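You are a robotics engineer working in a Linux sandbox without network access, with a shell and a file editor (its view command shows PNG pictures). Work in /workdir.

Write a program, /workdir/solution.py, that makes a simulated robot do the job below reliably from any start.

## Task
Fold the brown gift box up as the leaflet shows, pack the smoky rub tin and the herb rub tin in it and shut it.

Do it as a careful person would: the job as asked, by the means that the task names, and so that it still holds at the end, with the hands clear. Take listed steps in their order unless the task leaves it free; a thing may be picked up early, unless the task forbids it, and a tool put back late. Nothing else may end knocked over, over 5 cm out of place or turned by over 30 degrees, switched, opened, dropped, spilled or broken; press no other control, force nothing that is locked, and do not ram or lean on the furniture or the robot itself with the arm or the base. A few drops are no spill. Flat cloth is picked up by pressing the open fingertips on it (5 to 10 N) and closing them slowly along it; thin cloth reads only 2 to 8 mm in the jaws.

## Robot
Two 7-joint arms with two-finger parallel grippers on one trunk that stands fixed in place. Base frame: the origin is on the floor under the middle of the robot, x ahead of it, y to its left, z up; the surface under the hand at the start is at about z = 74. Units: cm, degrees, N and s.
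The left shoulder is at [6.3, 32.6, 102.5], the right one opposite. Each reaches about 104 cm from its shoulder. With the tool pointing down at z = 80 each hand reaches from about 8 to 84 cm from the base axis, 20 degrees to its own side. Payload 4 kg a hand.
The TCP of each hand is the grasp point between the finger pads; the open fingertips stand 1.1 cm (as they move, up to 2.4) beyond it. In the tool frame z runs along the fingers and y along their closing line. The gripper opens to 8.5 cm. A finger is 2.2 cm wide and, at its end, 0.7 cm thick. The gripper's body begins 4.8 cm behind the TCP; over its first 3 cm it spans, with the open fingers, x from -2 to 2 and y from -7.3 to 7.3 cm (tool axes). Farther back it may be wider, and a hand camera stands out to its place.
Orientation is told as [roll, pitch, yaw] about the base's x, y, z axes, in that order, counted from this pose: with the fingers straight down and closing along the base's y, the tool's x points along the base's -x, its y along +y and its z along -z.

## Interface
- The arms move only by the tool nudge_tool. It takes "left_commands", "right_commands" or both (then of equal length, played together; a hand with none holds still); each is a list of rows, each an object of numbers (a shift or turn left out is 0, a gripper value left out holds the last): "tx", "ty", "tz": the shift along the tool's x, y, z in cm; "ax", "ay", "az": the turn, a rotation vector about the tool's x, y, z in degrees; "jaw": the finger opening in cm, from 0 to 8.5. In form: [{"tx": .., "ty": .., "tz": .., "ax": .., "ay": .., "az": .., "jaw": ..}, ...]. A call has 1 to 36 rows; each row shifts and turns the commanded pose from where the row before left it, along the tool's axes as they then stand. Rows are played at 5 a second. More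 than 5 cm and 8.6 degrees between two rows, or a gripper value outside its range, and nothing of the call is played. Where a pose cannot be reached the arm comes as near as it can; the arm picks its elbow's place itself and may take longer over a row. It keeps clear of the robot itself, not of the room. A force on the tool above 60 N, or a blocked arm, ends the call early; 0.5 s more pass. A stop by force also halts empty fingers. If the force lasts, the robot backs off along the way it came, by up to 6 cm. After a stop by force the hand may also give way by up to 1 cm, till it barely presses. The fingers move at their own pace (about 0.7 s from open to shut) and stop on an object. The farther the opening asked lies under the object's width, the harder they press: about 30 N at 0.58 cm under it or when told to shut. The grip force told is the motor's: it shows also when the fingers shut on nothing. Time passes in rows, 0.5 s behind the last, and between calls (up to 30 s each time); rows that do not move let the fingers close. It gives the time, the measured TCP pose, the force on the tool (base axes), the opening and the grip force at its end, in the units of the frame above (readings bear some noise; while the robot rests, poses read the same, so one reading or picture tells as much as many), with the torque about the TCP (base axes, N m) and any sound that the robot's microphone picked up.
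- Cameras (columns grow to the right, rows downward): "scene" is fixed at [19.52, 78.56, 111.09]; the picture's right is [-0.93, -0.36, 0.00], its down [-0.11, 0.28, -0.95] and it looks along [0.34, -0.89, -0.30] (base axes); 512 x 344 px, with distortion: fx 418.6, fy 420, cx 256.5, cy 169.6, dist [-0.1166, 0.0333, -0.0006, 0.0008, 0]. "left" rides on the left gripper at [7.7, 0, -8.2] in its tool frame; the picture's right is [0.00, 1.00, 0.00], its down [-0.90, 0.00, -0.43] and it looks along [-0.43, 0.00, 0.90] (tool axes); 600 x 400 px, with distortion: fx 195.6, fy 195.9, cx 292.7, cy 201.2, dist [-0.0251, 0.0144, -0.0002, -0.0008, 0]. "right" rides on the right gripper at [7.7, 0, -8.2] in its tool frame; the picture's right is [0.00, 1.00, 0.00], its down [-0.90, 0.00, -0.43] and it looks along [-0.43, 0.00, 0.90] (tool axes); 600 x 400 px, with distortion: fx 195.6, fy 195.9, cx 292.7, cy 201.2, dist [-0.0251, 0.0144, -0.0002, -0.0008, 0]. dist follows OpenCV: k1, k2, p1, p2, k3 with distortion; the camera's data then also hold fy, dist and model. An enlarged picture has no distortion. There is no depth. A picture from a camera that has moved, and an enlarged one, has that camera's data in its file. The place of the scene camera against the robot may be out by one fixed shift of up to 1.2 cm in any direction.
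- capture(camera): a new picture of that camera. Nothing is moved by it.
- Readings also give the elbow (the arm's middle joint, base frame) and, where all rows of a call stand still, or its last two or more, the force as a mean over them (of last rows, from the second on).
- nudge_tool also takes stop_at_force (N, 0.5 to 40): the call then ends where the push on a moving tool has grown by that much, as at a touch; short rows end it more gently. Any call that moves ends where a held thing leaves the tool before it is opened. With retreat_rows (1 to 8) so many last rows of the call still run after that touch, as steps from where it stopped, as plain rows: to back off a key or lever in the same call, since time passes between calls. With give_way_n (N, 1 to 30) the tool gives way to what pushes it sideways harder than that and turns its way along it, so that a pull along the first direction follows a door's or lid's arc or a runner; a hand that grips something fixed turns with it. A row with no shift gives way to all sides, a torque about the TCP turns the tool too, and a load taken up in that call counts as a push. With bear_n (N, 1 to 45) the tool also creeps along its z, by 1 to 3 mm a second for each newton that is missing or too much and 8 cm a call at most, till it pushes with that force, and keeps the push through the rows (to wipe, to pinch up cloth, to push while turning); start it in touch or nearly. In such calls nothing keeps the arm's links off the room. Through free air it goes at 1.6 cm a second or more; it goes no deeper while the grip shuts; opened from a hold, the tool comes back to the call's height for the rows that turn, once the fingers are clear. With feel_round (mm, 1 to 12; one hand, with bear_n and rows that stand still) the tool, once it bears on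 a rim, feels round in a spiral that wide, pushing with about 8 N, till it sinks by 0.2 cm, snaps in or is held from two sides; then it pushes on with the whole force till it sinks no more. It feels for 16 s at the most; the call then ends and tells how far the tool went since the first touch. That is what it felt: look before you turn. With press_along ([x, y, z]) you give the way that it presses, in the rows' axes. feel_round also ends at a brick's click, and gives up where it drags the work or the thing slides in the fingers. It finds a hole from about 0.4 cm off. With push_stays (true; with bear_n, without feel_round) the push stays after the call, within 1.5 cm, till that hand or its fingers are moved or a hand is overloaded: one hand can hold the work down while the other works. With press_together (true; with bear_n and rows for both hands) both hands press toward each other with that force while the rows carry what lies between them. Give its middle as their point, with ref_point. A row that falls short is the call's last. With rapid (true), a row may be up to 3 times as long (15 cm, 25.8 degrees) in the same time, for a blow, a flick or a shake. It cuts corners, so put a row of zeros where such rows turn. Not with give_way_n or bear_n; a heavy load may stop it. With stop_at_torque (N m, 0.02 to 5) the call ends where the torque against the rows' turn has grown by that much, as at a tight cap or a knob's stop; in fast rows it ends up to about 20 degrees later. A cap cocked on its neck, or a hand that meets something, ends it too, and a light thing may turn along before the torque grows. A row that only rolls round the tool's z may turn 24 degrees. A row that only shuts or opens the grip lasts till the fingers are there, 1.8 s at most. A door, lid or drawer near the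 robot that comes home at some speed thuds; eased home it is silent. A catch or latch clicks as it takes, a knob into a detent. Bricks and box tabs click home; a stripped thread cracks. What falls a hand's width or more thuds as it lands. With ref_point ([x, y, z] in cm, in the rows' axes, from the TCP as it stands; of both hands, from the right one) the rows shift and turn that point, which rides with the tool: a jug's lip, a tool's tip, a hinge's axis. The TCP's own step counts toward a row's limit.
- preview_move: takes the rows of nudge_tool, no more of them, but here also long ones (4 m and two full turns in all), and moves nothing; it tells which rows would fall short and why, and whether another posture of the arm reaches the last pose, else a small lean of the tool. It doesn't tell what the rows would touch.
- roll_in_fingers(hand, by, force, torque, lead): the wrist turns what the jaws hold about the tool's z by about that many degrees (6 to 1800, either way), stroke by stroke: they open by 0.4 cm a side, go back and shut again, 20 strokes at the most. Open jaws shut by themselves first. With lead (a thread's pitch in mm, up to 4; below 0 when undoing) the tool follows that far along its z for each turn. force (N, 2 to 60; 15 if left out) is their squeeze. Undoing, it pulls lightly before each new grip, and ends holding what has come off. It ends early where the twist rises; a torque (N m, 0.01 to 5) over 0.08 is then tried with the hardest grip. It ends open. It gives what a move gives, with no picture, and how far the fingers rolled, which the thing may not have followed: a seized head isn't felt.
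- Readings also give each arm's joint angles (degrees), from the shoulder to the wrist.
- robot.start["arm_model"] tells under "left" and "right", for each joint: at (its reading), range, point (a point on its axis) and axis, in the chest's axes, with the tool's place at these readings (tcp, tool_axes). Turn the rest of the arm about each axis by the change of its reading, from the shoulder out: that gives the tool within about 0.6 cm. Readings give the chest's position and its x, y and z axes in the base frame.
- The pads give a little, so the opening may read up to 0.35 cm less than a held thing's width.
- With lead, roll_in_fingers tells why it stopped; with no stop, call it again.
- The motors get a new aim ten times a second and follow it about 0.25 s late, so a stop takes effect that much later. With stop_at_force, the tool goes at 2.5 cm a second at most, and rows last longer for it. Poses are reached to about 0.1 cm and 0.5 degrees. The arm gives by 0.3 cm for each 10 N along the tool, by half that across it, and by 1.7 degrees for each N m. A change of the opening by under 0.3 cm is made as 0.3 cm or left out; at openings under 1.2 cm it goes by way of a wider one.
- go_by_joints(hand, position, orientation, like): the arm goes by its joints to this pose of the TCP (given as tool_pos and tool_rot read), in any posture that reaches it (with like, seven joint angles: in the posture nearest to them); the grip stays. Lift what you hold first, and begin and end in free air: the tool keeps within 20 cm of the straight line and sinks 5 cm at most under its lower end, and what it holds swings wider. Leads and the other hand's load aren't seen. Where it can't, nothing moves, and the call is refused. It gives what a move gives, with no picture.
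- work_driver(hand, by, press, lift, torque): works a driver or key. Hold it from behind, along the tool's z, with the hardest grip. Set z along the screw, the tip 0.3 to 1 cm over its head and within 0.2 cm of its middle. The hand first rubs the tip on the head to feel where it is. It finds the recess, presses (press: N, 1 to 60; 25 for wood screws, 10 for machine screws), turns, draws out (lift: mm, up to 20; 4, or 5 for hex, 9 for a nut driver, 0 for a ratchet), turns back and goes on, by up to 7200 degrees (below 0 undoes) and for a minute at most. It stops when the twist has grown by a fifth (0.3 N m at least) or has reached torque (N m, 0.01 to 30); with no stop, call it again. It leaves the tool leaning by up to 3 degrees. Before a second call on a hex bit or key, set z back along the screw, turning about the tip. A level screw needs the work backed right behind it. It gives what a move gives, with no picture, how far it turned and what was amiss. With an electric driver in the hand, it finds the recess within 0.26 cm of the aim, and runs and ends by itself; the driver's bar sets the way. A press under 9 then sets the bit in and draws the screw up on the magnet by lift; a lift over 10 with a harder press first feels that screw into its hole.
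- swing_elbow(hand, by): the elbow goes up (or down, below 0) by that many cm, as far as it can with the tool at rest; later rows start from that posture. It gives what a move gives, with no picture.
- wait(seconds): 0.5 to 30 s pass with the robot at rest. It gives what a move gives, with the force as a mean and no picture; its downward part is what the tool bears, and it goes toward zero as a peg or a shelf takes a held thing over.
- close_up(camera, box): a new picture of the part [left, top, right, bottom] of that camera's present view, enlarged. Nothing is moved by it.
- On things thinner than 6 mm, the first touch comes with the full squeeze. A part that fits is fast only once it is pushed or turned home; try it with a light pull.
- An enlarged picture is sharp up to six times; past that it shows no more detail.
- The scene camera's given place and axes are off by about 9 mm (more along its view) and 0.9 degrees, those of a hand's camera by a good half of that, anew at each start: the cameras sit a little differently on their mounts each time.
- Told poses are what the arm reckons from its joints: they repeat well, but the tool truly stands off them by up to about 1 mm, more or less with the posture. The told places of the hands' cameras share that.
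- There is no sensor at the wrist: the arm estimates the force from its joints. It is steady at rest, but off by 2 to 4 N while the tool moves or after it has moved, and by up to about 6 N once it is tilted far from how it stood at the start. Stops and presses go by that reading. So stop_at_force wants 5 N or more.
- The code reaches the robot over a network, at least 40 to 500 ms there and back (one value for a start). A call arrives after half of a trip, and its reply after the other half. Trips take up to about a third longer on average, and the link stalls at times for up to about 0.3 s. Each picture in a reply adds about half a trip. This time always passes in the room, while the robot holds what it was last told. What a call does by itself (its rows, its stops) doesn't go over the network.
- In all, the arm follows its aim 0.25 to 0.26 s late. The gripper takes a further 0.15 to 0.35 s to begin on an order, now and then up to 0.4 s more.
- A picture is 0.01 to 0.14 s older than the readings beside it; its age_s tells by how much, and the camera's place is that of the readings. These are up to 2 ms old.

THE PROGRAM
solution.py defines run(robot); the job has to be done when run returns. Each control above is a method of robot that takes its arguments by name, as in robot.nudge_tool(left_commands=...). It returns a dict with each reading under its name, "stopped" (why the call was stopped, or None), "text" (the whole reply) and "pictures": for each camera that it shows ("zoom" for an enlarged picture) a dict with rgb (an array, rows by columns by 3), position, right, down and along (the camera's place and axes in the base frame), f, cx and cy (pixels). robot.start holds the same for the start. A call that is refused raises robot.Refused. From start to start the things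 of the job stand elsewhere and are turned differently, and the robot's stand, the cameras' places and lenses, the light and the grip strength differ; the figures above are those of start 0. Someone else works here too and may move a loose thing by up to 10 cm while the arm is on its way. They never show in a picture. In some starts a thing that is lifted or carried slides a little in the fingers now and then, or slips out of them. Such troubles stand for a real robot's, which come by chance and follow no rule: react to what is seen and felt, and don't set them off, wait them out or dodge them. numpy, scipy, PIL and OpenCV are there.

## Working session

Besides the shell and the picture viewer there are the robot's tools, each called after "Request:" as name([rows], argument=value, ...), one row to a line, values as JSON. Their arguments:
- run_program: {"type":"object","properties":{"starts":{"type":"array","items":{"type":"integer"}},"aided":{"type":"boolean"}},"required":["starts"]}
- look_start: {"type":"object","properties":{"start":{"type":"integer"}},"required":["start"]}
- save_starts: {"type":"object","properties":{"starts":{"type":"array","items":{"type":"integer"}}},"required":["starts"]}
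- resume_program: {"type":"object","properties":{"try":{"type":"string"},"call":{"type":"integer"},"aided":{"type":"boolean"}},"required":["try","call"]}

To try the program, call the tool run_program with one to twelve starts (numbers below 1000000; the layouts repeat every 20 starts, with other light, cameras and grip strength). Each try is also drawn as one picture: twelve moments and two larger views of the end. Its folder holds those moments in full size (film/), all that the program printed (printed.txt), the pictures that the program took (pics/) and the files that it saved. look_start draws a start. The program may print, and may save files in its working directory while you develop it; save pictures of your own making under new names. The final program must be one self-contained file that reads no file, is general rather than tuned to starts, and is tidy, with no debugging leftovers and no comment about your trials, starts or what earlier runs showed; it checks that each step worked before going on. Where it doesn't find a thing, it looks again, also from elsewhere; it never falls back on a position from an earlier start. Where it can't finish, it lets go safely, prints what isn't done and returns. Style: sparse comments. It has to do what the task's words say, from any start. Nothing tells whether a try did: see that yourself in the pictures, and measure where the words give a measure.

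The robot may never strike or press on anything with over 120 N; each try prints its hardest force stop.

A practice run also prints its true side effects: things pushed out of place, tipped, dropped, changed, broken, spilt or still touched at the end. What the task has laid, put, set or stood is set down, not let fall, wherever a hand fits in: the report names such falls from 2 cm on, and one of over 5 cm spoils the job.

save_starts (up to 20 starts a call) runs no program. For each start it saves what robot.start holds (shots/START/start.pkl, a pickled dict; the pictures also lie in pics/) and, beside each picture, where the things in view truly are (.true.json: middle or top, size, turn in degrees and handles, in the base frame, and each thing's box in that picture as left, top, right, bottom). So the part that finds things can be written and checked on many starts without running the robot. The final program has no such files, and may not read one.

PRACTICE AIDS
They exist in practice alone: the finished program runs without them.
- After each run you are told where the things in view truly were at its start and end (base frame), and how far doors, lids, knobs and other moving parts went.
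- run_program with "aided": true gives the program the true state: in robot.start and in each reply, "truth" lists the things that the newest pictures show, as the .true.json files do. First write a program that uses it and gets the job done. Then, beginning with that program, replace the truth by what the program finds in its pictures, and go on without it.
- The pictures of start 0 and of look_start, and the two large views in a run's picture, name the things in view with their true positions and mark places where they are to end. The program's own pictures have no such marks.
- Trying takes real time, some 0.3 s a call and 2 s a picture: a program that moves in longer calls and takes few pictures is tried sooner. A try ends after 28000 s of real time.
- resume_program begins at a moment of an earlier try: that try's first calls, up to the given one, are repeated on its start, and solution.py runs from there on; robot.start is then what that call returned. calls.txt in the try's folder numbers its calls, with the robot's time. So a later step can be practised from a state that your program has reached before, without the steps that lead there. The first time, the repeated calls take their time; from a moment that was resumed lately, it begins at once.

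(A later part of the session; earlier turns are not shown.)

```bash
cd /workdir; cat src/e_sides.py src/f_lid.py src/g_plan.py
```

```text
def side_holder(hand):
    """The handle that leans away from the side at which this hand works."""
    return Handle(OTHER[hand], -X, -2.6, 2.2, -28)


def fold_ear(arms, hand, box, end, back_wall, last=162):
    """The back ears stand bent outward by the overfold, and their wall gives way to the push."""
    start, stands, give = (-40, max(90, back_wall), 8) if end == BACK else (0, 90, 0)

    def finger(angle, step=EASY, gap=0.0):
        wall = np.interp(angle, [30, 90], [stands, 90]) + give * min(0, cos(angle))
        point = on_wall(EAR_X + 3.6 * cos(angle), 1.5, wall, 3.6 * sin(angle), end)
        normal = X * sin(angle) - inward(wall, end) * cos(angle)
        up = lean(np.interp(angle, [60, 150], [45, 30]), np.interp(angle, [0, 90, 150], [20, 0, -15] if end == BACK else [-6, 0, 5]))
        return touching(box, point + normal * gap, normal, up, turn(up, 15 * box.side) @ -Y, step)

    first = finger(start - 15, gap=0.8)
    arms.travel(hand, first.backed(9, step=FAST), 10)
    arms.go(hand, first, *[finger(angle, EASY if angle < 100 else SLOW) for angle in (*range(start, last - 5, 20), last)])
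    arms.go(hand, *[finger(angle) for angle in range(last - 20, 60, -20)], finger(70, gap=1.0), finger(70, FAST, 1.0).backed(8))


def wedge(box, x, z, step=FAST):
    return box.pose((x, -1.0, z), lean(56, -8), -X, 0, step)


def raise_side(arms, hand, box, handle, rigid, y=-1.0):
    """The handle tips the blank so that the fingers get under the side flap, which they then lift."""
    def finger(reach, angle, tilt, roll=0, step=EASY):
        point = (SIDE_X + reach * cos(angle), y, CARD / 2 + reach * sin(angle))
        up = lean(tilt, -14)
        return touching(box, point, (sin(angle), 0, -cos(angle)), up, turn(up, -roll) @ -X, step)

    level = handle.pose(box, 90 if rigid else 80)
    M, pivot = turn(box.vector(Y) * box.side, -11), box.point((-SIDE_X, 0, 0))
    tipped = level._replace(tip=pivot + M @ (level.tip - pivot) + Z * 0.2, R=M @ level.R)
    arms.travel(hand, wedge(box, 24, 8), 12)
    arms.move({handle.hand: [level, tipped], hand: [wedge(box, 22.5, 1.25, EASY)]})
    arms.go(hand, wedge(box, 17.8, 1.25, SLOW))
    arms.go(handle.hand, level, handle.pose(box, 90).but(-Z * 0.5))
    arms.go(hand, finger(9.2, 22, 56), finger(8.8, 40, 56), finger(6, 55, 56), finger(4.5, 72, 52), finger(4.5, 92, 45, 0, SLOW))
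    arms.go(hand, finger(4.5, 88, 45, 45), finger(4.5, 88, 45, 90), finger(8.5, 91, 40, 90))


def rolling(box, angle, step=SLOW, y=-1.0):
    """One finger keeps the outer wall up while the other one holds the inner wall at this angle to it."""
    strip, reach, tilt = min(85, angle * 0.78), np.interp(angle, [90, 145], [3.4, 4.3]), np.interp(angle, [0, 90, 160], [35, 25, 0])
    hinge = np.array([SIDE_X - 0.69 * sin(strip), y, 5.66 + 0.69 * cos(strip)])
    normal, across = np.array([cos(angle), 0, sin(angle)]), np.array([cos(tilt), 0, -sin(tilt)])
    point = hinge + reach * np.array([-sin(angle), 0, cos(angle)]) + normal * CARD / 2 + across * PAD * (across @ normal > 0)
    jaw = (SIDE_X + CARD / 2 + 0.1 - point[0]) / cos(tilt) if angle >= 90 else np.interp(angle, [0, 90], [2, 4.9])
    up = np.array([sin(tilt), 0, cos(tilt)]) * cos(14) - Y * sin(14)
    return box.pose(point + across * jaw / 2, up, np.cross(up, across), jaw, step)


def roll_inner_wall(arms, hand, box):
    arms.go(hand, rolling(box, 0, EASY), *[rolling(box, angle) for angle in range(15, 91, 15)])
    arms.go(hand, *[rolling(box, angle, CREEP) for angle in range(100, 151, 10)])


def lock_inner_wall(arms, hand, box):
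    """The jaws rise as they close, which eases the tab over the floor; then they draw it down into its slot."""
    def jaws(z, jaw, step):
        return box.pose((8.0, -1.0, z), lean(0, -14), Y, jaw, step)

    near, arms.heard = rolling(box, 158, CREEP), ''
    arms.go(hand, near, near)
    arms.go(hand, jaws(2.4, 0.55, 0.2), jaws(3.3, 0.55, 0.15))
    for depth in (0.7, 0.0, -0.6):
        arms.go(hand, jaws(depth, 0.55, CREEP))
        if 'click' in arms.heard:
            break
    home = arms.width(hand) < 1.2
    arms.go(hand, jaws(1.6, 0.55, CREEP), *[jaws(1.6, 3, EASY)] * 2)
    arms.go(hand, jaws(1.6, 3, EASY).backed(8))
    return home


def lid_way(angle):
    """Along the lid or its tuck, tipped forward from upright by this angle."""
    return along(90 + angle, BACK)


def lid_face(angle):
    return -inward(90 + angle, BACK)


def on_lid(x, reach, angle):
    return on_wall(x, WALL, 90, end=BACK) + lid_way(angle) * reach


def lid_corner(box, angle, jaw=0.0, step=SLOW, cant=42):
    """Jaws on the lid's corner, between the tuck and a wing."""
    return box.pose(on_lid(4.0, LID - 1.6, angle), lid_way(angle) * cos(cant) + X * sin(cant), X, jaw, step)


def over_lid(box, angle):
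    return lid_corner(box, -12, 7.0, FAST)._replace(tip=lid_corner(box, angle).backed(2.5).tip).backed(6.5)


def take_lid(arms, hand, box, angle):
    reach = over_lid(box.of(hand), angle).backed(-8, step=EASY)
    arms.go(hand, reach, lid_corner(box.of(hand), -14, 3.0).backed(0.5))
    arms.go(hand, *[lid_corner(box.of(hand), -12)] * 4)


def drop_lid(arms, hand, box, angle):
    free = lid_corner(box.of(hand), angle, 3.0, EASY)
    arms.go(hand, free.but(jaw=0.0), free, free)
    arms.go(hand, free.backed(9))


def fold_wing(arms, hand, box, lid=-12, last=172):
    box = box.of(hand)

    def finger(angle, step=EASY, gap=0.0):
        point = on_lid(WING_X + 3.3 * cos(angle), 6.0, lid) - lid_face(lid) * 3.3 * sin(angle)
        normal = X * sin(angle) + lid_face(lid) * cos(angle)
        up = lid_way(lid) * cos(58) + X * sin(58) - lid_face(lid) * np.interp(angle, [0, 160], [0, 0.25])
        return touching(box, point + normal * gap, normal, up, turn(up, 35 * box.side) @ -Y, step)

    first = finger(-5, gap=1.2)
    arms.travel(hand, first.backed(7, step=FAST), 16)
    arms.go(hand, first, *[finger(angle, EASY if angle < 100 else SLOW) for angle in (*range(0, last - 5, 20), last)])
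    arms.go(hand, *[finger(angle) for angle in range(last - 20, 70, -20)], finger(80, gap=1.0), finger(80, FAST, 1.0).backed(8))


def tuck_grip(box, lid, tuck, jaw=0.0, step=SLOW, cant=20):
    way_up = lid_way(lid + tuck)
    return box.pose(on_lid(0.5, LID, lid) + way_up * 1.3, way_up * cos(cant) + X * sin(cant), X, jaw, step)


def carry_by_lid(arms, hand, frames):
    arms.go(hand, *[lid_corner(frame.of(hand), -12).but(Z * 0.3) for frame in frames], lid_corner(frames[-1].of(hand), -12))


def drop_lid_upward(arms, hand, box):
    loose, upright = lid_corner(box.of(hand), -15, 1.8, EASY), tuck_grip(box.of(hand), -18, 0, 3.0, EASY)
    arms.go(hand, loose, loose, upright, upright.backed(6))


def over_tuck(box, lid):
    return tuck_grip(box, -15, 0, 5.0, FAST)._replace(tip=tuck_grip(box, lid, 0).tip).backed(6)


def take_tuck(arms, hand, box, lid):
    arms.go(hand, over_tuck(box.of(hand), lid).backed(-6, step=EASY), tuck_grip(box.of(hand), -15, 0, 2.5))
    arms.go(hand, *[tuck_grip(box.of(hand), -15, 0)] * 3)


def bend_tuck(arms, hand, box, last=112):
    """The tuck is bent no farther than need be, for its spring keeps the lid shut. Then it draws the lid half down."""
    grip = lambda *args: tuck_grip(box.of(hand), *args)
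    arms.go(hand, *[grip(-15 - tuck / 9, tuck).but(-Z * 0.2) for tuck in range(14, last + 1, 14)])
    arms.go(hand, *[grip(lid, np.interp(lid, [-20, 20, 58], [90, 55, 28])).but(-Z * 0.2) for lid in range(-20, 59, 13)])
    free = grip(28, 52, 3.0, EASY)
    arms.go(hand, grip(43, 40), grip(28, 52), free, free)
    arms.go(hand, free.backed(6))


def backstop(box, gap, step):
    return touching(box, (2, HALF_DEPTH + gap, 4.2), Y, (0.82, 0.42, 0.38), -Y, step)


def tucking(box, lid, tuck, step=SLOW, gap=0.0, jaw=4.5, reach=3.2):
    """The front finger is on the tuck; the rear one stands over the lid."""
    face = lid_face(lid + tuck)
    point = on_lid(2, LID, lid) + lid_way(lid + tuck) * reach + face * (CARD / 2 + gap)
    below = reach * sin(tuck) - CARD / 2 * cos(tuck) + CARD / 2 + 0.2
    tilt = max(0, lid - 90 + math.degrees(math.asin(min(1, below / jaw))))
    across = np.array([0, cos(tilt), sin(tilt)])
    return box.pose(point + across * jaw / 2, (0, -sin(tilt), cos(tilt)), -X, jaw, step)


def tuck_in(arms, hand, box):
    box, other = box.of(OTHER[hand]), OTHER[hand]
    arms.travel(other, backstop(box, 1.8, FAST).backed(5), 14)
    arms.go(other, backstop(box, 1.8, EASY), backstop(box, 0, SLOW))
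    arms.travel(hand, tucking(box, 26, 55, FAST, 2.5), 22)
    arms.go(hand, *[tucking(box, *angles) for angles in ((26, 55), (36, 65), (44, 78), (50, 92))])
    arms.go(hand, *[tucking(box, *angles) for angles in ((53, 104), (55, 116))])
    arms.go(hand, *[tucking(box, *angles, CREEP) for angles in ((61, 116), (67, 113))])
    press = lambda y, z, step=SLOW: box.pose((2, y, z), Z, -X, 4.5, step)
    arms.go(hand, press(-3.3, 7.3), press(-4.0, 6.6), press(-4.0, 5.3))
    arms.go(hand, press(-4.0, 8), press(-4.0, 14, FAST))
    arms.go(other, backstop(box, 1.5, EASY), backstop(box, 1.5, FAST).backed(10))


class Tongs(NamedTuple):
    """How a hand holds a tin. The jaws stand aslant, as they have room only across the box's corner."""
    hand: str
    tilt: float = 0.0

    def pose(self, place, height, jaw=4.3, step=FAST):
        return Pose(np.array([*place[:2], TABLE + height]), turn(Z, -SIDE[self.hand] * 48) @ DOWN @ turn(Y, self.tilt), jaw, step)


def take_tin(arms, tongs, place, jaw):
    height = place[2] - TABLE - TIN_HEIGHT + 0.8
    arms.go(tongs.hand, tongs.pose(place, height + 3.2, jaw, EASY), tongs.pose(place, height, jaw, EASY))
    arms.go(tongs.hand, *[tongs.pose(place, height)] * 3)


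def holds_tin(arms, hand):
    return 4.65 < arms.width(hand) < 5.4


def round_the_lid(box, start):
    """Places by which a tin from behind the box gets to its side."""
    x, y, _ = box.local(start)
    x = math.copysign(max(abs(x), 22), x)
    return [box.point((x, y, 0)), box.point((math.copysign(22, x), min(y, 6), 0)), box.point((math.copysign(17, x), 0, 0))] if y > 2 else []


def tin_way(tongs, places, things):
    """The legs of a tin's way: low over the bare table, and higher from where something is to be crossed."""
    legs, height = [[tongs.pose(places[0], 2.2, step=EASY)]], 2.2
    for start, end in zip(places, places[1:]):
        for place in np.linspace(start, end, 30):
            needed = things[np.linalg.norm((things - place)[:, :2], axis=1) < 9, 2].max(initial=0) - TABLE + 2.7
            if needed > height + 0.5:
                legs.append([tongs.pose(place, height, step=2.5), tongs.pose(place, needed, step=2.5)])
                height = needed
        legs.append([tongs.pose(end, height, step=2.5)])
    return legs


def set_tin(arms, tongs, place, floor, jaw):
    arms.go(tongs.hand, tongs.pose(place, floor + 2, step=EASY), tongs.pose(place, floor + 0.75, step=CREEP))
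    arms.go(tongs.hand, *[tongs.pose(place, floor + 0.75, jaw, EASY)] * 3)
    arms.go(tongs.hand, tongs.pose(place, 9, jaw, EASY))


STANDING = {'front wall': 70, 'back wall': 87, 'lid': -25, 'left back ear': -39, 'right back ear': -39}
TRAY = {'front wall': 90, 'back wall': 90, 'lid': -27,
        **{f'{hand} {name}': angle for hand in HANDS
           for name, angle in (('outer wall', 90), ('wall top', 79), ('inner wall', 100), ('front ear', 90), ('back ear', 90))}}


class Plan(NamedTuple):
    """Who lifts the front wall and how, and the places to which the blank is carried for its back wall, sides and lid."""
    handle: Handle
    bearing: float
    camera: int
    back: Frame
    sides: Frame
    closing: Frame
    closer: str
    swept: np.ndarray


def stretch(arms, hand, poses):
    """By how much these poses are too far from the shoulder or too near to it."""
    shoulder = arms.linkage[hand].forward(Linkage.EASY_POSTURE)[2][1]
    reach = np.linalg.norm([pose.tcp - pose.R[:, 2] * 31 - shoulder for pose in poses], axis=1)
    return max(0, reach.max() - 67, 31 - reach.min())


def free_frames(bench, card, frames):
    """In which frames the floor lies on the table and the card is clear of what else stands there."""
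    return ((bench.at(bench.inside, placed(frames, PANELS['floor'][1])).min(1) > 1)
            & (bench.at(bench.clear, placed(frames, card.points[::3])).min(1) > 1.5))


def station(bench, card, wish, strain):
    """The free frame near the one wished for in which the arms work with ease."""
    frames = around(wish, 26, 2, 0, 1)
    frames = frames[free_frames(bench, card, frames)]
    away = np.hypot(frames[:, 0] - wish.x, (frames[:, 1] - wish.y) / 2)
    best = math.inf, None
    for i in np.argsort(away):
        if away[i] < best[0]:
            best = min(best, (away[i] + 3 * strain(Frame(*frames[i])), Frame(*frames[i])), key=lambda one: one[0])
    return best


def route(bench, card, start, end):
    """Frames from start to end, moved aside wherever the card would sweep over something."""
    swing = wrap(end.yaw - start.yaw)
    n = math.ceil(max(abs(swing) / 8, math.dist(start[:2], end[:2]) / 2.5, 1))
    frames, aside = [start], np.zeros(2)
    for t in np.arange(1, n) / n:
        straight = Frame(start.x + (end.x - start.x) * t, start.y + (end.y - start.y) * t, start.yaw + swing * t)
        near = around(straight, 12, 1, 0, 1)
        near = near[free_frames(bench, card, near)]
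        if len(near):
            shifts = near[:, :2] - straight[:2]
            aside = shifts[(np.linalg.norm(shifts, axis=1) + np.linalg.norm(shifts - aside, axis=1) / 2).argmin()]
        frames.append(Frame(straight.x + aside[0], straight.y + aside[1], straight.yaw))
    return frames + [end]


def plan_lift(arms, hand, frames):
    """How this hand takes the front wall, and how the other one leans out of its way."""
    box, other, plans = frames[0], OTHER[hand], []
    for camera in (X, -X):
        handle = Handle(hand, camera, 2.5 * SIDE[hand])
        poses = [edge_pusher(box, handle, 0, -1), handle.pose(box, 85, 4.0)]
        room = arms.linkage[hand].room([*poses, *[handle.pose(frame, 74) for frame in frames[::2]]])
        for bearing in range(-90, 91, 15):
            for side in (1, -1):
                holder = anchor(box, handle, bearing, side, 0)
                gap = min(clearance(holder, pose) for pose in poses)
                apart = (holder.backed(33).tip - poses[1].backed(33).tip)[1] * SIDE[hand]
                if gap > 0.5 and apart > 8:
                    both = min(room, arms.linkage[other].solve(holder)[1])
                    plans.append((min(both, 20) + 6 * min(gap, 3) + apart / 6, handle, bearing, side))
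    return max(plans, key=lambda one: one[0], default=(-math.inf, None, 0, 0))


def plan_parking(arms, bench, tins, swept):
    """New places for the tins that lie where the card will sweep or are awkward to reach; None if there is no room."""
    places = bench.points[::2, ::2].reshape(-1, 3)
    places = places[(bench.at(bench.inside, places) > 4.5) & (bench.at(bench.clear, places) > 8)]
    distance = spatial.cKDTree(swept[:, :2]).query
    places, parking = places[distance(places[:, :2])[0] > 6.5], {}
    for name, place in tins.items():
        hand = tin_hand(tins, name)
        strain = lambda spot: stretch(arms, hand, [Tongs(hand).pose(spot, height) for height in (0, 13)])
        if distance(place[:2])[0] < 5.5 or strain(place) > 3:
            others = [parking.get(other, tins[other]) for other in tins if other != name]
            for near in places[np.argsort(np.linalg.norm(places - place, axis=1))]:
                if all(math.dist(near[:2], other[:2]) > 11 for other in others) and strain(near) == 0:
                    parking[name] = near
                    break
            else:
                return None
    return parking


def tin_hand(tins, name):
    return 'left' if tins[name][1] >= max(place[1] for place in tins.values()) else 'right'


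def tongs_for(arms, hand, *places):
    """Upright jaws, unless the arm needs them tilted to reach these places."""
    strain = lambda tongs: max(3, stretch(arms, hand, [tongs.pose(place, height) for place in places for height in (0, 13)]))
    return min((Tongs(hand, tilt) for tilt in (0, 12, -12, 24, -24)), key=strain)


def make_plan(arms, bench, box, tins):
    flat, standing, tray = Card({'front wall': 70}), Card(STANDING), Card(TRAY)

    def back_strain(hand, frame):
        handle, crank = Handle(hand, X, 2.5 * SIDE[hand]), frame.of(OTHER[hand])
        return (stretch(arms, hand, [handle.pose(frame, angle) for angle in (28, 135)])
                + stretch(arms, OTHER[hand], [lid_reach(crank).backed(12), lid_grip(crank, 3, 162, 98), lid_grip(crank, 3, 90, 70).backed(9)]))

    def side_strain(frame):
        return sum(stretch(arms, hand, [wedge(frame.of(hand), 24, 1), rolling(frame.of(hand), 150), over_lid(frame.of(hand), -27),
                                        side_holder(OTHER[hand]).pose(frame.of(OTHER[hand]), 76)]) for hand in HANDS)

    def lid_strain(hand, frame):
        return (stretch(arms, hand, [lid_corner(frame.of(hand), -12), tuck_grip(frame.of(hand), 58, 28), tucking(frame.of(OTHER[hand]), 67, 113)])
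                + stretch(arms, OTHER[hand], [backstop(frame.of(OTHER[hand]), 0, FAST)]))

    closings = [(*station(bench, tray, Frame(46, -21 * SIDE[hand], 270 + 45 * SIDE[hand]), lambda f: lid_strain(hand, f)), hand) for hand in HANDS]
    _, closing, closer = min(closings, key=lambda one: one[0] - SIDE[one[2]])
    plans = []
    for shift in (0, 5, 10, 15):
        side_cost, sides = station(bench, standing, Frame(48, -2 - shift, 270), side_strain)
        for hand in HANDS:
            back_cost, back = station(bench, flat, Frame(44, -4 * SIDE[hand] - shift, 270 + 78 * SIDE[hand]), lambda f: back_strain(hand, f))
            if not (back and sides and closing):
                continue
            to_back, to_sides = route(bench, flat, box, back), route(bench, standing, back, sides)
            lanes = np.concatenate([grid(low, high, 2, 0).reshape(-1, 3) for low, high in (((-37, -8), (37, 6)), ((-16, 6), (17, 17)))])
            swept = [placed(np.array(frames)[:, :3], points[::2]).reshape(-1, 3)
                     for frames, points in (([box], Card({}).points), (to_back, flat.points), (to_sides, standing.points), ([sides], lanes))]
            swept = np.concatenate(swept)
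            parking = plan_parking(arms, bench, tins, swept)
            ease, handle, bearing, camera = plan_lift(arms, hand, to_back + to_sides)
            if handle and parking is not None:
                cost = side_cost + back_cost + shift / 2 + 4 * len(parking) + abs(wrap(back.yaw - box.yaw)) / 10 - ease
                plans.append((cost, Plan(handle, bearing, camera, back, sides, closing, closer, swept)))
    if not plans:
        raise Failed('there is no room on the table to fold the box')
    return min(plans, key=lambda one: one[0])[1]
```

```bash
cd /workdir; cat src/h_job.py; cat dev/aid.py dev/over.py
```

```text
TINS = ('smoky', 'herb')
TRIES = 4


def lookout(hand, target, jaw, yaw=90, tilt=30, distance=39):
    """The pose in which a hand's camera sees this point clear of the fingers."""
    R = turn(Z, -SIDE[hand] * yaw) @ DOWN @ turn(Y, tilt)
    return Pose(target + R @ (distance * sin(6) - 7.7, 0, 8.2 + finger_length(jaw) - distance), R, jaw)


class Eyes:
    def __init__(self, arms):
        self.arms = arms
        self.errors = {hand: np.zeros(6) for hand in HANDS}

    def view(self, hand, reply=None):
        reply = reply or self.arms.robot.capture(camera=hand)
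        return View(reply['pictures'][hand], self.errors[hand], self.arms.spheres())

    def look(self, target, yaw=90, tilt=30, apart=0):
        """Both hands' views of a point. The hand that is farther from the middle moves first."""
        arms = self.arms
        for hand in sorted(HANDS, key=lambda one: SIDE[one] * (arms.aim[one].tip[1] - target[1])):
            arms.travel(hand, lookout(hand, target - Y * SIDE[hand] * apart, arms.aim[hand].jaw, yaw, tilt), 24, 50)
        return [self.view(hand) for hand in HANDS]

    def look_again(self, target, count):
        return self.look(target, *((90, 30, 0), (200, 0, 15), (130, 20, 5))[count % 3])


class Job:
    def __init__(self, robot):
        self.arms = Arms(robot)
        self.eyes = Eyes(self.arms)
        self.box = self.bench = self.plan = None
        self.views, self.folds, self.tins, self.locked = [], {}, {}, set()

    def survey(self):
        """Finds the flat blank. Its views from all round also tell how the cameras sit on their mounts."""
        card, errors = Card({}), list(self.eyes.errors.values())
        anywhere = lambda views: search(views, card, Frame(48, 0, 0), 27.5, 180, True)
        views = [self.eyes.view(hand, self.arms.robot.start) for hand in HANDS]
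        box = anywhere(views)
        for _ in range(TRIES):
            target = np.clip(box.point((0, 5, 0)), (36, -25, 0), (58, 25, TABLE))
            views += self.eyes.look_again(target, 1) + self.eyes.look(target)
            box = anywhere(views[-2:])
            kept = [view for view in views if match([view], card, best_frame([view], card, box)) > 0.3]
            if all(view in kept for view in views[-4:]):
                box = fit(kept, box, {}, errors=errors, reaches=(6, 4, 3, 2, 1.5))
                if match(kept, card, box) > 0.45:
                    self.box, self.views, self.bench = box, kept, Bench(kept, box)
                    return
        raise Failed('the blank is not to be seen')

    def look(self, expected):
        """Finds the box anew, and the angles of the creases that a step was to change."""
        for count in range(TRIES):
            views = self.eyes.look_again(self.box.point((0, 3, 1)), count)
            box, folds, quality = locate(views, self.box, self.folds, expected)
            if quality > 0.35:
                self.box, self.folds, self.views = box, folds, views
                return
        raise Failed('the box is not to be seen')

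    def tin_near(self, views, name, reach):
        place = find_tin(views, name, self.tins[name][:2], (reach, reach))
        if place is not None and self.in_box(place):
            place = find_tin(views, name, place[:2], (2, 2), TABLE + CARD)
        return place

    def other_tin(self, name):
        return self.tins[TINS[1 - TINS.index(name)]]

    def in_box(self, place):
        return bool(self.locked) and bool((np.abs(self.box.local(place)[:2]) < (SIDE_X, HALF_DEPTH)).all())

    def seek_tin(self, name):
        views = self.views
        for target in ((45, 25), (45, -35), (60, 0), (40, 0), None):
            place = find_tin(views, name)
            if place is not None:
                self.tins[name] = place
                return
            if target:
                views = self.eyes.look_again(np.array([*target, TABLE]), 1)
        raise Failed(f'the {name} rub tin is not to be seen')

    def stand_aside(self, hand, height=14):
        y = float(np.clip(self.box.y - SIDE[hand] * 34, -55, 52))
        self.arms.travel(hand, Pose(np.array([44, y, TABLE + 26]), turn(Z, -SIDE[hand] * 90) @ DOWN, self.arms.aim[hand].jaw), height, 50)

    def let_go(self):
        """Hands that are still low open and draw back; a tin is first lowered on to what is under it."""
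        arms = self.arms
        for hand in HANDS:
            if holds_tin(arms, hand) and arms.reading[hand + '_grasp_force'] > 10:
                here = arms.aim[hand]
                arms.go(hand, here.but(Z * (TABLE + 0.6 - here.tip[2]), step=SLOW), stop_at_force=8)
            if arms.aim[hand].tip[2] < TABLE + 20 and arms.width(hand) > 0.1 and arms.reading[hand + '_grasp_force'] > 10:
                free = arms.measured(hand, min(arms.width(hand) + 2, OPEN))
                arms.go(hand, free, free, free)
                arms.go(hand, free.backed(7, step=EASY))

    def see_to(self, done, step, expected, *args):
        """Takes a step and looks at its outcome, until it is done."""
        for _ in range(TRIES):
            if done():
                return
            try:
                step(*args)
            except (Failed, self.arms.robot.Refused) as trouble:
                print(f'Trying again: {trouble}')
                self.let_go()
            self.look(expected)
        if not done():
            raise Failed('it did not work in several tries')

    def pick_tin(self, name, goal):
        """Looks on the way down, as the tin may have been moved."""
        arms, hand = self.arms, tin_hand(self.tins, name)
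        self.stand_aside(OTHER[hand])
        for _ in range(TRIES):
            tongs = Tongs(hand) if self.in_box(goal) else tongs_for(arms, hand, self.tins[name], goal)
            jaw, heights = (6.2, (13, 8.5)) if self.in_box(self.tins[name]) else (8, (13, 5))
            arms.travel(hand, tongs.pose(self.tins[name], heights[0], jaw), heights[0])
            for height in heights:
                arms.go(hand, *[tongs.pose(self.tins[name], height, jaw)] * 2)
                place = self.tin_near([self.eyes.view(hand)], name, 12)
                if place is None:
                    raise Failed(f'the {name} rub tin is not where it was')
                moved, self.tins[name] = math.dist(place[:2], self.tins[name][:2]) > 1.5, place
                if moved:
                    break
            else:
                take_tin(arms, tongs, place, jaw)
                return tongs
        raise Failed(f'the {name} rub tin keeps moving')

    def move_tin(self, name, goal):
        arms, tongs = self.arms, self.pick_tin(name, goal)
        points = placed(np.array([self.box[:3]]), Card(self.folds).points)[0]
        things, start = np.array([*points[points[:, 2] < TABLE + 6], self.other_tin(name)]), self.tins[name]
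        detour = round_the_lid(self.box, start) if self.in_box(goal) and not self.in_box(start) else []
        for waypoints in tin_way(tongs, [start, *detour, goal], things):
            if holds_tin(arms, tongs.hand):
                arms.go(tongs.hand, *waypoints)
        if not holds_tin(arms, tongs.hand):
            raise Failed(f'the {name} rub tin is not in the fingers')
        self.tins[name] = goal
        set_tin(arms, tongs, goal, *((0.4, 5.7) if self.in_box(goal) else (0, 8)))

    def follow_tins(self):
        for name in TINS:
            place = self.tin_near(self.views, name, 13)
            if place is not None:
                self.tins[name] = place
            elif any(view.sees(self.tins[name][None])[0] for view in self.views):
                self.seek_tin(name)

    def parking(self):
        self.follow_tins()
        return plan_parking(self.arms, self.bench, self.tins, self.plan.swept) or {}

    def park_tin(self):
        self.move_tin(*next(iter(self.parking().items())))

    def clear_table(self):
        self.see_to(lambda: not self.parking(), self.park_tin, {})

    def hold(self, handle):
        angle = self.folds['front wall']
        self.arms.travel(handle.hand, over_handle(self.box, handle, angle), 24)
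        take_handle(self.arms, self.box, handle, angle)
        self.check_grip(handle.hand)

    def check_grip(self, hand):
        if not 0.1 < self.arms.width(hand) < 0.7:
            raise Failed(f'the card is not in the {hand} hand')

    def lift_front(self):
        arms, first = self.arms, self.box
        self.plan = make_plan(arms, self.bench, first, self.tins)
        self.clear_table()
        box, (handle, bearing, camera) = self.box, self.plan[:3]
        for hand in HANDS:
            self.stand_aside(hand)
        arms.travel(OTHER[handle.hand], anchor(box, handle, bearing, camera, 3))
        arms.travel(handle.hand, edge_pusher(box, handle, 0, -1.2, 3, FAST))
        views, card = [self.eyes.view(hand) for hand in HANDS], Card(self.folds)
        near = best_frame(views, card, box)
        if match(views, card, near) < 0.3 or not close(near, box, 0.8, 3) or not close(first, box, 2, 5):
            raise Failed('the blank has been moved')
        lift_front_wall(arms, box, handle, bearing, camera)
        self.check_grip(handle.hand)
        self.folds['front wall'] = 70
        self.stand_aside(OTHER[handle.hand])

    def carry_to(self, goal):
        """The hand has the front wall."""
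        handle = self.plan.handle
        carry(self.arms, handle, route(self.bench, Card(self.folds), self.box, goal))
        self.check_grip(handle.hand)
        self.box = goal

    def fold_front(self):
        if self.folds.get('front wall', 0) < 35:
            self.lift_front()
        else:
            self.stand_aside(OTHER[self.plan.handle.hand])
            self.hold(self.plan.handle)
        self.carry_to(self.plan.back)
        overfold(self.arms, self.box, self.plan.handle)
        drop_handle(self.arms, self.box, self.plan.handle)

    def shift(self, goal):
        self.stand_aside(OTHER[self.plan.handle.hand])
        self.hold(self.plan.handle)
        self.carry_to(goal)
        drop_handle(self.arms, self.box, self.plan.handle)

    def bring(self, goal, step):
        self.see_to(lambda: close(self.box, goal, 3, 8), step, {name: self.folds[name] for name in ('front wall', 'lid') if name in self.folds}, goal)

    def fold_back(self):
        arms, handle = self.arms, self.plan.handle
        self.bring(self.plan.back, self.shift)
        self.stand_aside(OTHER[handle.hand])
        self.hold(handle)
        clamp_lid(arms, self.box, handle)
        for hand in HANDS:
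            self.check_grip(hand)
        fold_back_wall(arms, self.box, handle)
        drop_handle(arms, self.box, handle)

    def hold_down(self, hand):
        """The other hand holds the front wall upright and the floor down, so that this one can work at its side."""
        box, handle, angle = self.box.of(hand), side_holder(hand), self.folds['front wall']
        self.arms.travel(handle.hand, over_handle(box, handle, angle), 24)
        take_handle(self.arms, box, handle, angle)
        self.check_grip(handle.hand)
        self.arms.go(handle.hand, handle.pose(box, 90).but(-Z * 0.5))
        return box, handle

    def ears_out(self, hand):
        return [end for end, name in ((BACK, 'back'), (FRONT, 'front')) if self.folds.get(f'{hand} {name} ear', 0) < 60]

    def fold_ears(self, hand):
        box, handle = self.hold_down(hand)
        for end in self.ears_out(hand):
            fold_ear(self.arms, hand, box, end, self.folds['back wall'])
        drop_handle(self.arms, box, handle, 76)

    def fold_side(self, hand):
        box, handle = self.hold_down(hand)
        raise_side(self.arms, hand, box, handle, bool(self.locked))
        roll_inner_wall(self.arms, hand, box)
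        if lock_inner_wall(self.arms, hand, box):
            self.locked.add(hand)
        drop_handle(self.arms, box, handle, 88)

    def tin_spot(self, name):
        """Where a tin belongs: at the end of the box that the other one leaves free."""
        other = self.other_tin(name)
        side = -np.sign(self.box.local(other)[0]) if self.in_box(other) else SIDE[tin_hand(self.tins, name)]
        return self.box.point((2.9 * side, 0.2, 0))

    def packed(self, name):
        self.follow_tins()
        return self.in_box(self.tins[name]) and self.box.local(self.tins[name])[0] * np.sign(self.box.local(self.tin_spot(name))[0]) > 2.4

    def pack(self, name):
        self.move_tin(name, self.tin_spot(name))

    def lid_angle(self):
        return self.folds['lid'] + 1.6 * (self.folds['back wall'] - 90)

    def hold_lid(self, hand):
        self.arms.travel(hand, over_lid(self.box.of(hand), self.lid_angle()), 26)
        take_lid(self.arms, hand, self.box, self.lid_angle())
        self.check_grip(hand)

    def bend_wing(self, hand):
        self.hold_lid(OTHER[hand])
        fold_wing(self.arms, hand, self.box)
        drop_lid(self.arms, OTHER[hand], self.box, -18)

    def shift_by_lid(self, goal):
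        hand = self.plan.closer
        self.stand_aside(OTHER[hand])
        self.hold_lid(hand)
        carry_by_lid(self.arms, hand, route(self.bench, Card(self.folds), self.box, goal))
        self.check_grip(hand)
        self.box = goal
        drop_lid_upward(self.arms, hand, goal)

    def fold_tuck(self):
        hand = self.plan.closer
        self.stand_aside(OTHER[hand])
        self.arms.travel(hand, over_tuck(self.box.of(hand), self.lid_angle()), 26)
        take_tuck(self.arms, hand, self.box, self.lid_angle())
        self.check_grip(hand)
        bend_tuck(self.arms, hand, self.box)

    def shut(self):
        self.stand_aside(self.plan.closer)
        tuck_in(self.arms, self.plan.closer, self.box)

    def steps(self):
        """Does the job, and names each part of it before it begins."""
        folded = lambda name, least: lambda: self.folds.get(name, 0) >= least
        yield 'finding the blank and the tins'
        self.survey()
        for name in TINS:
            self.seek_tin(name)
        yield 'folding the front wall'
        self.see_to(folded('front wall', 55), self.fold_front, {'front wall': 66})
        yield 'folding the back wall'
        self.see_to(folded('back wall', 78), self.fold_back, STANDING)
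        self.clear_table()
        self.bring(self.plan.sides, self.shift)
        for hand in HANDS:
            yield f'folding the {hand} ears'
            self.see_to(lambda: not self.ears_out(hand), self.fold_ears, {'front wall': 68, f'{hand} back ear': 83, f'{hand} front ear': 83}, hand)
        for hand in HANDS[::-1]:
            yield f'locking the {hand} side wall'
            self.see_to(folded(f'{hand} outer wall', 82), self.fold_side, {name: angle for name, angle in TRAY.items() if OTHER[hand] not in name}, hand)
        for name in TINS:
            yield f'packing the {name} rub tin'
            self.see_to(lambda: self.packed(name), self.pack, {}, name)
        for hand in (self.plan.closer, OTHER[self.plan.closer]):
            yield f'folding the {hand} wing'
            self.see_to(folded(f'{hand} wing', 76), self.bend_wing, {'lid': -24, f'{hand} wing': 87}, hand)
        yield 'bending the tuck'
        self.bring(self.plan.closing, self.shift_by_lid)
        self.see_to(folded('tuck', 35), self.fold_tuck, {'lid': 25, 'tuck': 51})
        yield 'shutting the lid'
        self.see_to(folded('lid', 84), self.shut, {'lid': 90, 'tuck': 88})


def run(robot):
    job, part = Job(robot), None
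    try:
        for part in job.steps():
            pass
    except (Failed, robot.Refused) as trouble:
        print(f'Not done, from {part} on: {trouble}')
        job.let_go()
        for hand in HANDS:
            job.arms.rise(hand, 24)

# ---------------- dev helpers
import builtins, time as _time
_log = None
def log(*a):
    global _log
    if LOCAL: builtins.print(*a); return
    if _log is None: _log = open('log.txt', 'w')
    builtins.print(*a, file=_log); _log.flush()
LOCAL = globals().get('LOCAL', False)
TRUTH = {}
def _take(rep):
    for t in rep.get('truth', []): TRUTH[t['name'].replace('brown gift box ', '')] = t
_note = Arms.note
def _note2(self, reply):
    _note(self, reply); _take(reply)
    if not LOCAL and 'click' in reply['text']: log('  TEXT', [l for l in reply['text'].split('\n') if 'click' in l])
    if reply['stopped']: log('  STOP', reply['stopped'][:90])
    if not LOCAL:
        for k in reply:
            if k not in self.robot.start and k != 'truth' and 'stop' not in k and 'joints allow' not in k and 'mean force' not in k: log('  KEY', k, reply[k])
Arms.note = _note2
def true_frame():
    b = TRUTH['brown gift box']; return Frame(b['centre'][0], b['centre'][1], b['yaw'])
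_shown = {}
def _new(key, v, tol):
    if key in _shown and np.abs(np.subtract(v, _shown[key])).max() < tol: return False
    _shown[key] = v; return True
def angles(full=False):
    if 'brown gift box' not in TRUTH: return ''
    b = TRUTH['brown gift box']
    if full: _shown.clear()
    for n, t in TRUTH.items():
        if 'now' in t: _shown.setdefault(n, 0)
    out = [f"{''.join(w[0] for w in n.split()).upper()}={t['now']:.0f}" for n, t in TRUTH.items() if 'now' in t and _new(n, t['now'], 1.8)]
    if _new('box', [*b['centre'], b['yaw'] / 5, b['tilt'] / 5], 0.25): out.append(f"box({b['centre'][0]:.1f},{b['centre'][1]:.1f},{b['centre'][2] - 74.15:.1f}) {b['yaw']:.0f} t{b['tilt']}")
    return ' '.join(out)
def say(arms, tag, *views, **kw):
    L = arms.reading
    if not LOCAL: _take(arms.robot.start) if not TRUTH else 0
    out = []
    for h in HANDS:
        e = np.linalg.norm(arms.measured(h, arms.aim[h].jaw).tip - arms.aim[h].tip); F = arms.force(h); q = np.array(L[h + '_joint angles']); lim = arms.linkage[h].limits
        s = [f"F{','.join(str(round(v)) for v in F)}"] * bool(_new(h + 'F', F, 5)) + [f'w{arms.width(h):.2f}'] * bool(not (LOCAL and arms.aim[h].jaw == 0 and arms.reading[h + '_grasp_force'] < 29) and _new(h + 'w', arms.width(h), .1)) + [f'e{e:.1f}'] * bool(e > .6)
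        s += [f'q{j + 1}={q[j]:.0f}' for j in range(7) if min(q[j] - lim[j, 0], lim[j, 1] - q[j]) < 8] + [f'q{np.round(q).astype(int)}'] * JOINTS
        if s: out.append(h[0].upper() + ':' + ' '.join(s))
    log(f"{''.join(w[:4] for w in tag.rstrip('0123456789').split('_')) + tag[len(tag.rstrip('0123456789')):]} {L['t']:.0f}s", angles(), *out, arms.heard, *(['|', arms.robot.hits()] if LOCAL else []))
    arms.heard = arms.heard if 'lock' in tag else ''
    if LOCAL:
        if views and SNAP: arms.robot.snap(tag, views, **kw)
    elif views and PICS: zoom(arms, kw.get('at', (0, 0, 4)), kw.get('half', 13))
JOINTS = False; SNAP = True; PICS = True
def zoom(arms, at, half, cam='scene'):
    c = arms.robot.start['pictures'].get(cam) if cam == 'scene' else None
    if c is None:
        c = arms.robot.capture(camera=cam)['pictures'][cam]
        if cam == 'scene': arms.robot.start['pictures'][cam] = c
    d = true_frame().point(at) - c['position']; z = d @ c['along']
    u = c['cx'] + c['f'] * (d @ c['right']) / z; v = c['cy'] + c['f'] * (d @ c['down']) / z; k = c['f'] * half / z
    H, W = c['rgb'].shape[:2]
    _take(arms.robot.close_up(camera=cam, box=[max(0, u - k * 1.5), max(0, v - k), min(W, u + k * 1.5), min(H, v + k)]))

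import sys as _sys
VIEW = {}
QUIET = ('travel', 'rise', 'move_tin', 'pick_tin')
_move = Arms.move
def _move2(self, paths, **k):
    f = _sys._getframe(1)
    if f.f_code.co_name == 'go': f = f.f_back
    name = f.f_code.co_name; n = _move2.count[name] = _move2.count.get(name, 0) + 1 if _move2.last == name else 1
    if name not in QUIET: _move2.last = name
    try: return _move(self, paths, **k)
    finally:
        if not LOCAL:
            with open('aims.txt', 'a') as out: out.write(repr((self.reading['t'], {h: [np.round(self.aim[h].tip, 4).tolist(), np.round(self.aim[h].R, 6).tolist(), float(self.aim[h].jaw)] for h in HANDS})) + '\n')
        if name not in QUIET:
            tag = f'{name}{n}'; v = VIEW.get(tag) or VIEW.get(name) or ((), {})
            say(self, tag, *v[0], **v[1])
_move2.count = {}; _move2.last = None
Arms.move = _move2
def tin_at(n): return np.array(TRUTH[n + ' rub tin']['centre'])
import pickle as _pickle
def true_folds(): return {n.replace('tuck flap', 'tuck').replace('lid wing', 'wing'): t['now'] for n, t in TRUTH.items() if 'now' in t}
def short(n): return ''.join(w[0] for w in n.split()).upper()
def record(kind, **data):
    if not LOCAL:
        with open('rec.pk', 'ab') as out: _pickle.dump((kind, data), out)
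def key(views): return [tuple(np.round(v.told_place, 2)) for v in views]
OVERRIDE = False
_view = Eyes.view
def _view2(self, hand, reply=None):
    reply = reply or self.arms.robot.capture(camera=hand); _take(reply); v = _view(self, hand, reply)
    record('view', key=key([v])[0], hand=hand, spheres=v.spheres, t=self.arms.reading['t'], truth=dict(TRUTH), error=v.error.copy(), fresh=[t['name'] for t in reply.get('truth', [])])
    return v
Eyes.view = _view2
def state(job):
    p = job.plan
    return dict(t=job.arms.reading['t'], box=tuple(job.box), folds=job.folds, tins=job.tins, locked=job.locked, errors=job.eyes.errors,
                plan=p and (tuple(p.handle), p.bearing, p.camera, tuple(p.back), tuple(p.sides), tuple(p.closing), p.closer, p.swept[::7].astype(np.float16)),
                bench=(job.bench.inside.astype(np.float16), job.bench.clear.astype(np.float16)), aim={h: tuple(job.arms.aim[h]) for h in HANDS})
def compare(job, tag, names=()):
    if 'brown gift box' not in TRUTH: return log(tag, f"{job.arms.reading['t']:.0f}s", np.round(job.box[:3], 1), *[f'{short(n)}={job.folds[n]:.0f}' for n in names])
    T, F = true_frame(), true_folds(); d = T.local(job.box.point((0, 0, 0)))
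    wrong = [n for n in F if abs(job.folds.get(n, 0) - F[n]) > 7]
    bad = max(abs(d[0]), abs(d[1])) > 0.35 or abs(wrap(job.box.yaw - T.yaw)) > 2 or any(n in names for n in wrong)
    log(f"== {tag} {job.arms.reading['t']:.0f}s err {d[0]:.2f} {d[1]:.2f} {wrap(job.box.yaw - T.yaw):.1f}", *[f'{short(n)}={job.folds.get(n, 0):.0f}/{F[n]:.0f}' for n in wrong], 'BAD' * bool(bad))
    if OVERRIDE and bad: job.box = T; job.folds = {**job.folds, **F}
_look = Job.look
def _look2(self, expected):
    try: _look(self, expected)
    except Failed:
        if not OVERRIDE: raise
        log('LOOK FAILED'); self.box = true_frame(); self.folds = {**self.folds, **true_folds()}
    compare(self, f'look q{_locate2.q:.2f} {_locate2.t:.0f}cpu', expected); record('state', **state(self))
Job.look = _look2
_locate = locate
def _locate2(views, box, before, expected):
    t = _time.process_time(); out = _locate(views, box, before, expected); _locate2.q, _locate2.t = out[2], _time.process_time() - t
    record('locate', views=key(views), box=tuple(box), before=dict(before), expected=dict(expected), out=(tuple(out[0]), dict(out[1]), out[2]))
    return out
_locate2.q = _locate2.t = 0
locate = _locate2
_survey = Job.survey
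def _survey2(self):
    _take(self.arms.robot.start); _survey(self); compare(self, f'survey {len(self.views)}'); log('   errors', *[np.round(e, 2) for e in self.eyes.errors.values()])
Job.survey = _survey2
_plan = make_plan
def make_plan(*a):
    p = _plan(*a); log('   plan', p.handle.hand, int(p.handle.camera[0]), p.bearing, p.camera, *[np.round(f[:3]).astype(int) for f in p[3:6]], p.closer); return p
_find = find_tin
def find_tin(views, name, *a):
    p = _find(views, name, *a)
    if name + ' rub tin' in TRUTH:
        d = None if p is None else np.round(p[:2] - tin_at(name)[:2], 1)
        if p is None or np.abs(d).max() > 0.25: log('   tin', name, len(views), d, np.round(tin_at(name), 1))
    return p
if not LOCAL:
    def print(*a): log('PRINT', *a); builtins.print(*a)
_run = run
def run(robot):
    try: _run(robot)
    except Exception:
        import traceback; log(traceback.format_exc())
    if TRUTH: log('END', angles(True))
def load_state(job, s):
    job.box, job.folds, job.tins, job.locked = Frame(*s['box']), dict(s['folds']), dict(s['tins']), set(s['locked'])
    for h in HANDS:
        job.eyes.errors[h][:] = s['errors'][h]; job.arms.aim[h] = job.arms.wanted[h] = Pose(*s['aim'][h])
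    p = s['plan']; job.plan = p and Plan(Handle(*p[0]), p[1], p[2], *[Frame(*f) for f in p[3:6]], p[6], p[7].astype(float))
    job.bench = Bench.__new__(Bench); job.bench.points = grid(Bench.LOW, Bench.HIGH, Bench.STEP, TABLE); job.bench.inside, job.bench.clear = (a.astype(float) for a in s['bench'])
def go_on(job):
    """Runs the steps from a loaded state on."""
    job.survey = lambda: None; seek = job.seek_tin; job.seek_tin = lambda n: None
    if job.locked or job.folds.get('left front ear', 0) > 30:
        bring = job.bring; job.clear_table = lambda: None; job.bring = lambda g, s: bring(g, s) if g is job.plan.closing else None
    if job.folds.get('tuck', 0) > 30: job.packed = lambda n: True
    try:
        for part in job.steps():
            if 'front wall' in part: job.seek_tin = seek; job.views = job.views or [job.eyes.view(h) for h in HANDS]
    except Failed as e: log('NOT DONE', part, e)
    if TRUTH: log('END', angles(True))
OVERRIDE = True
```

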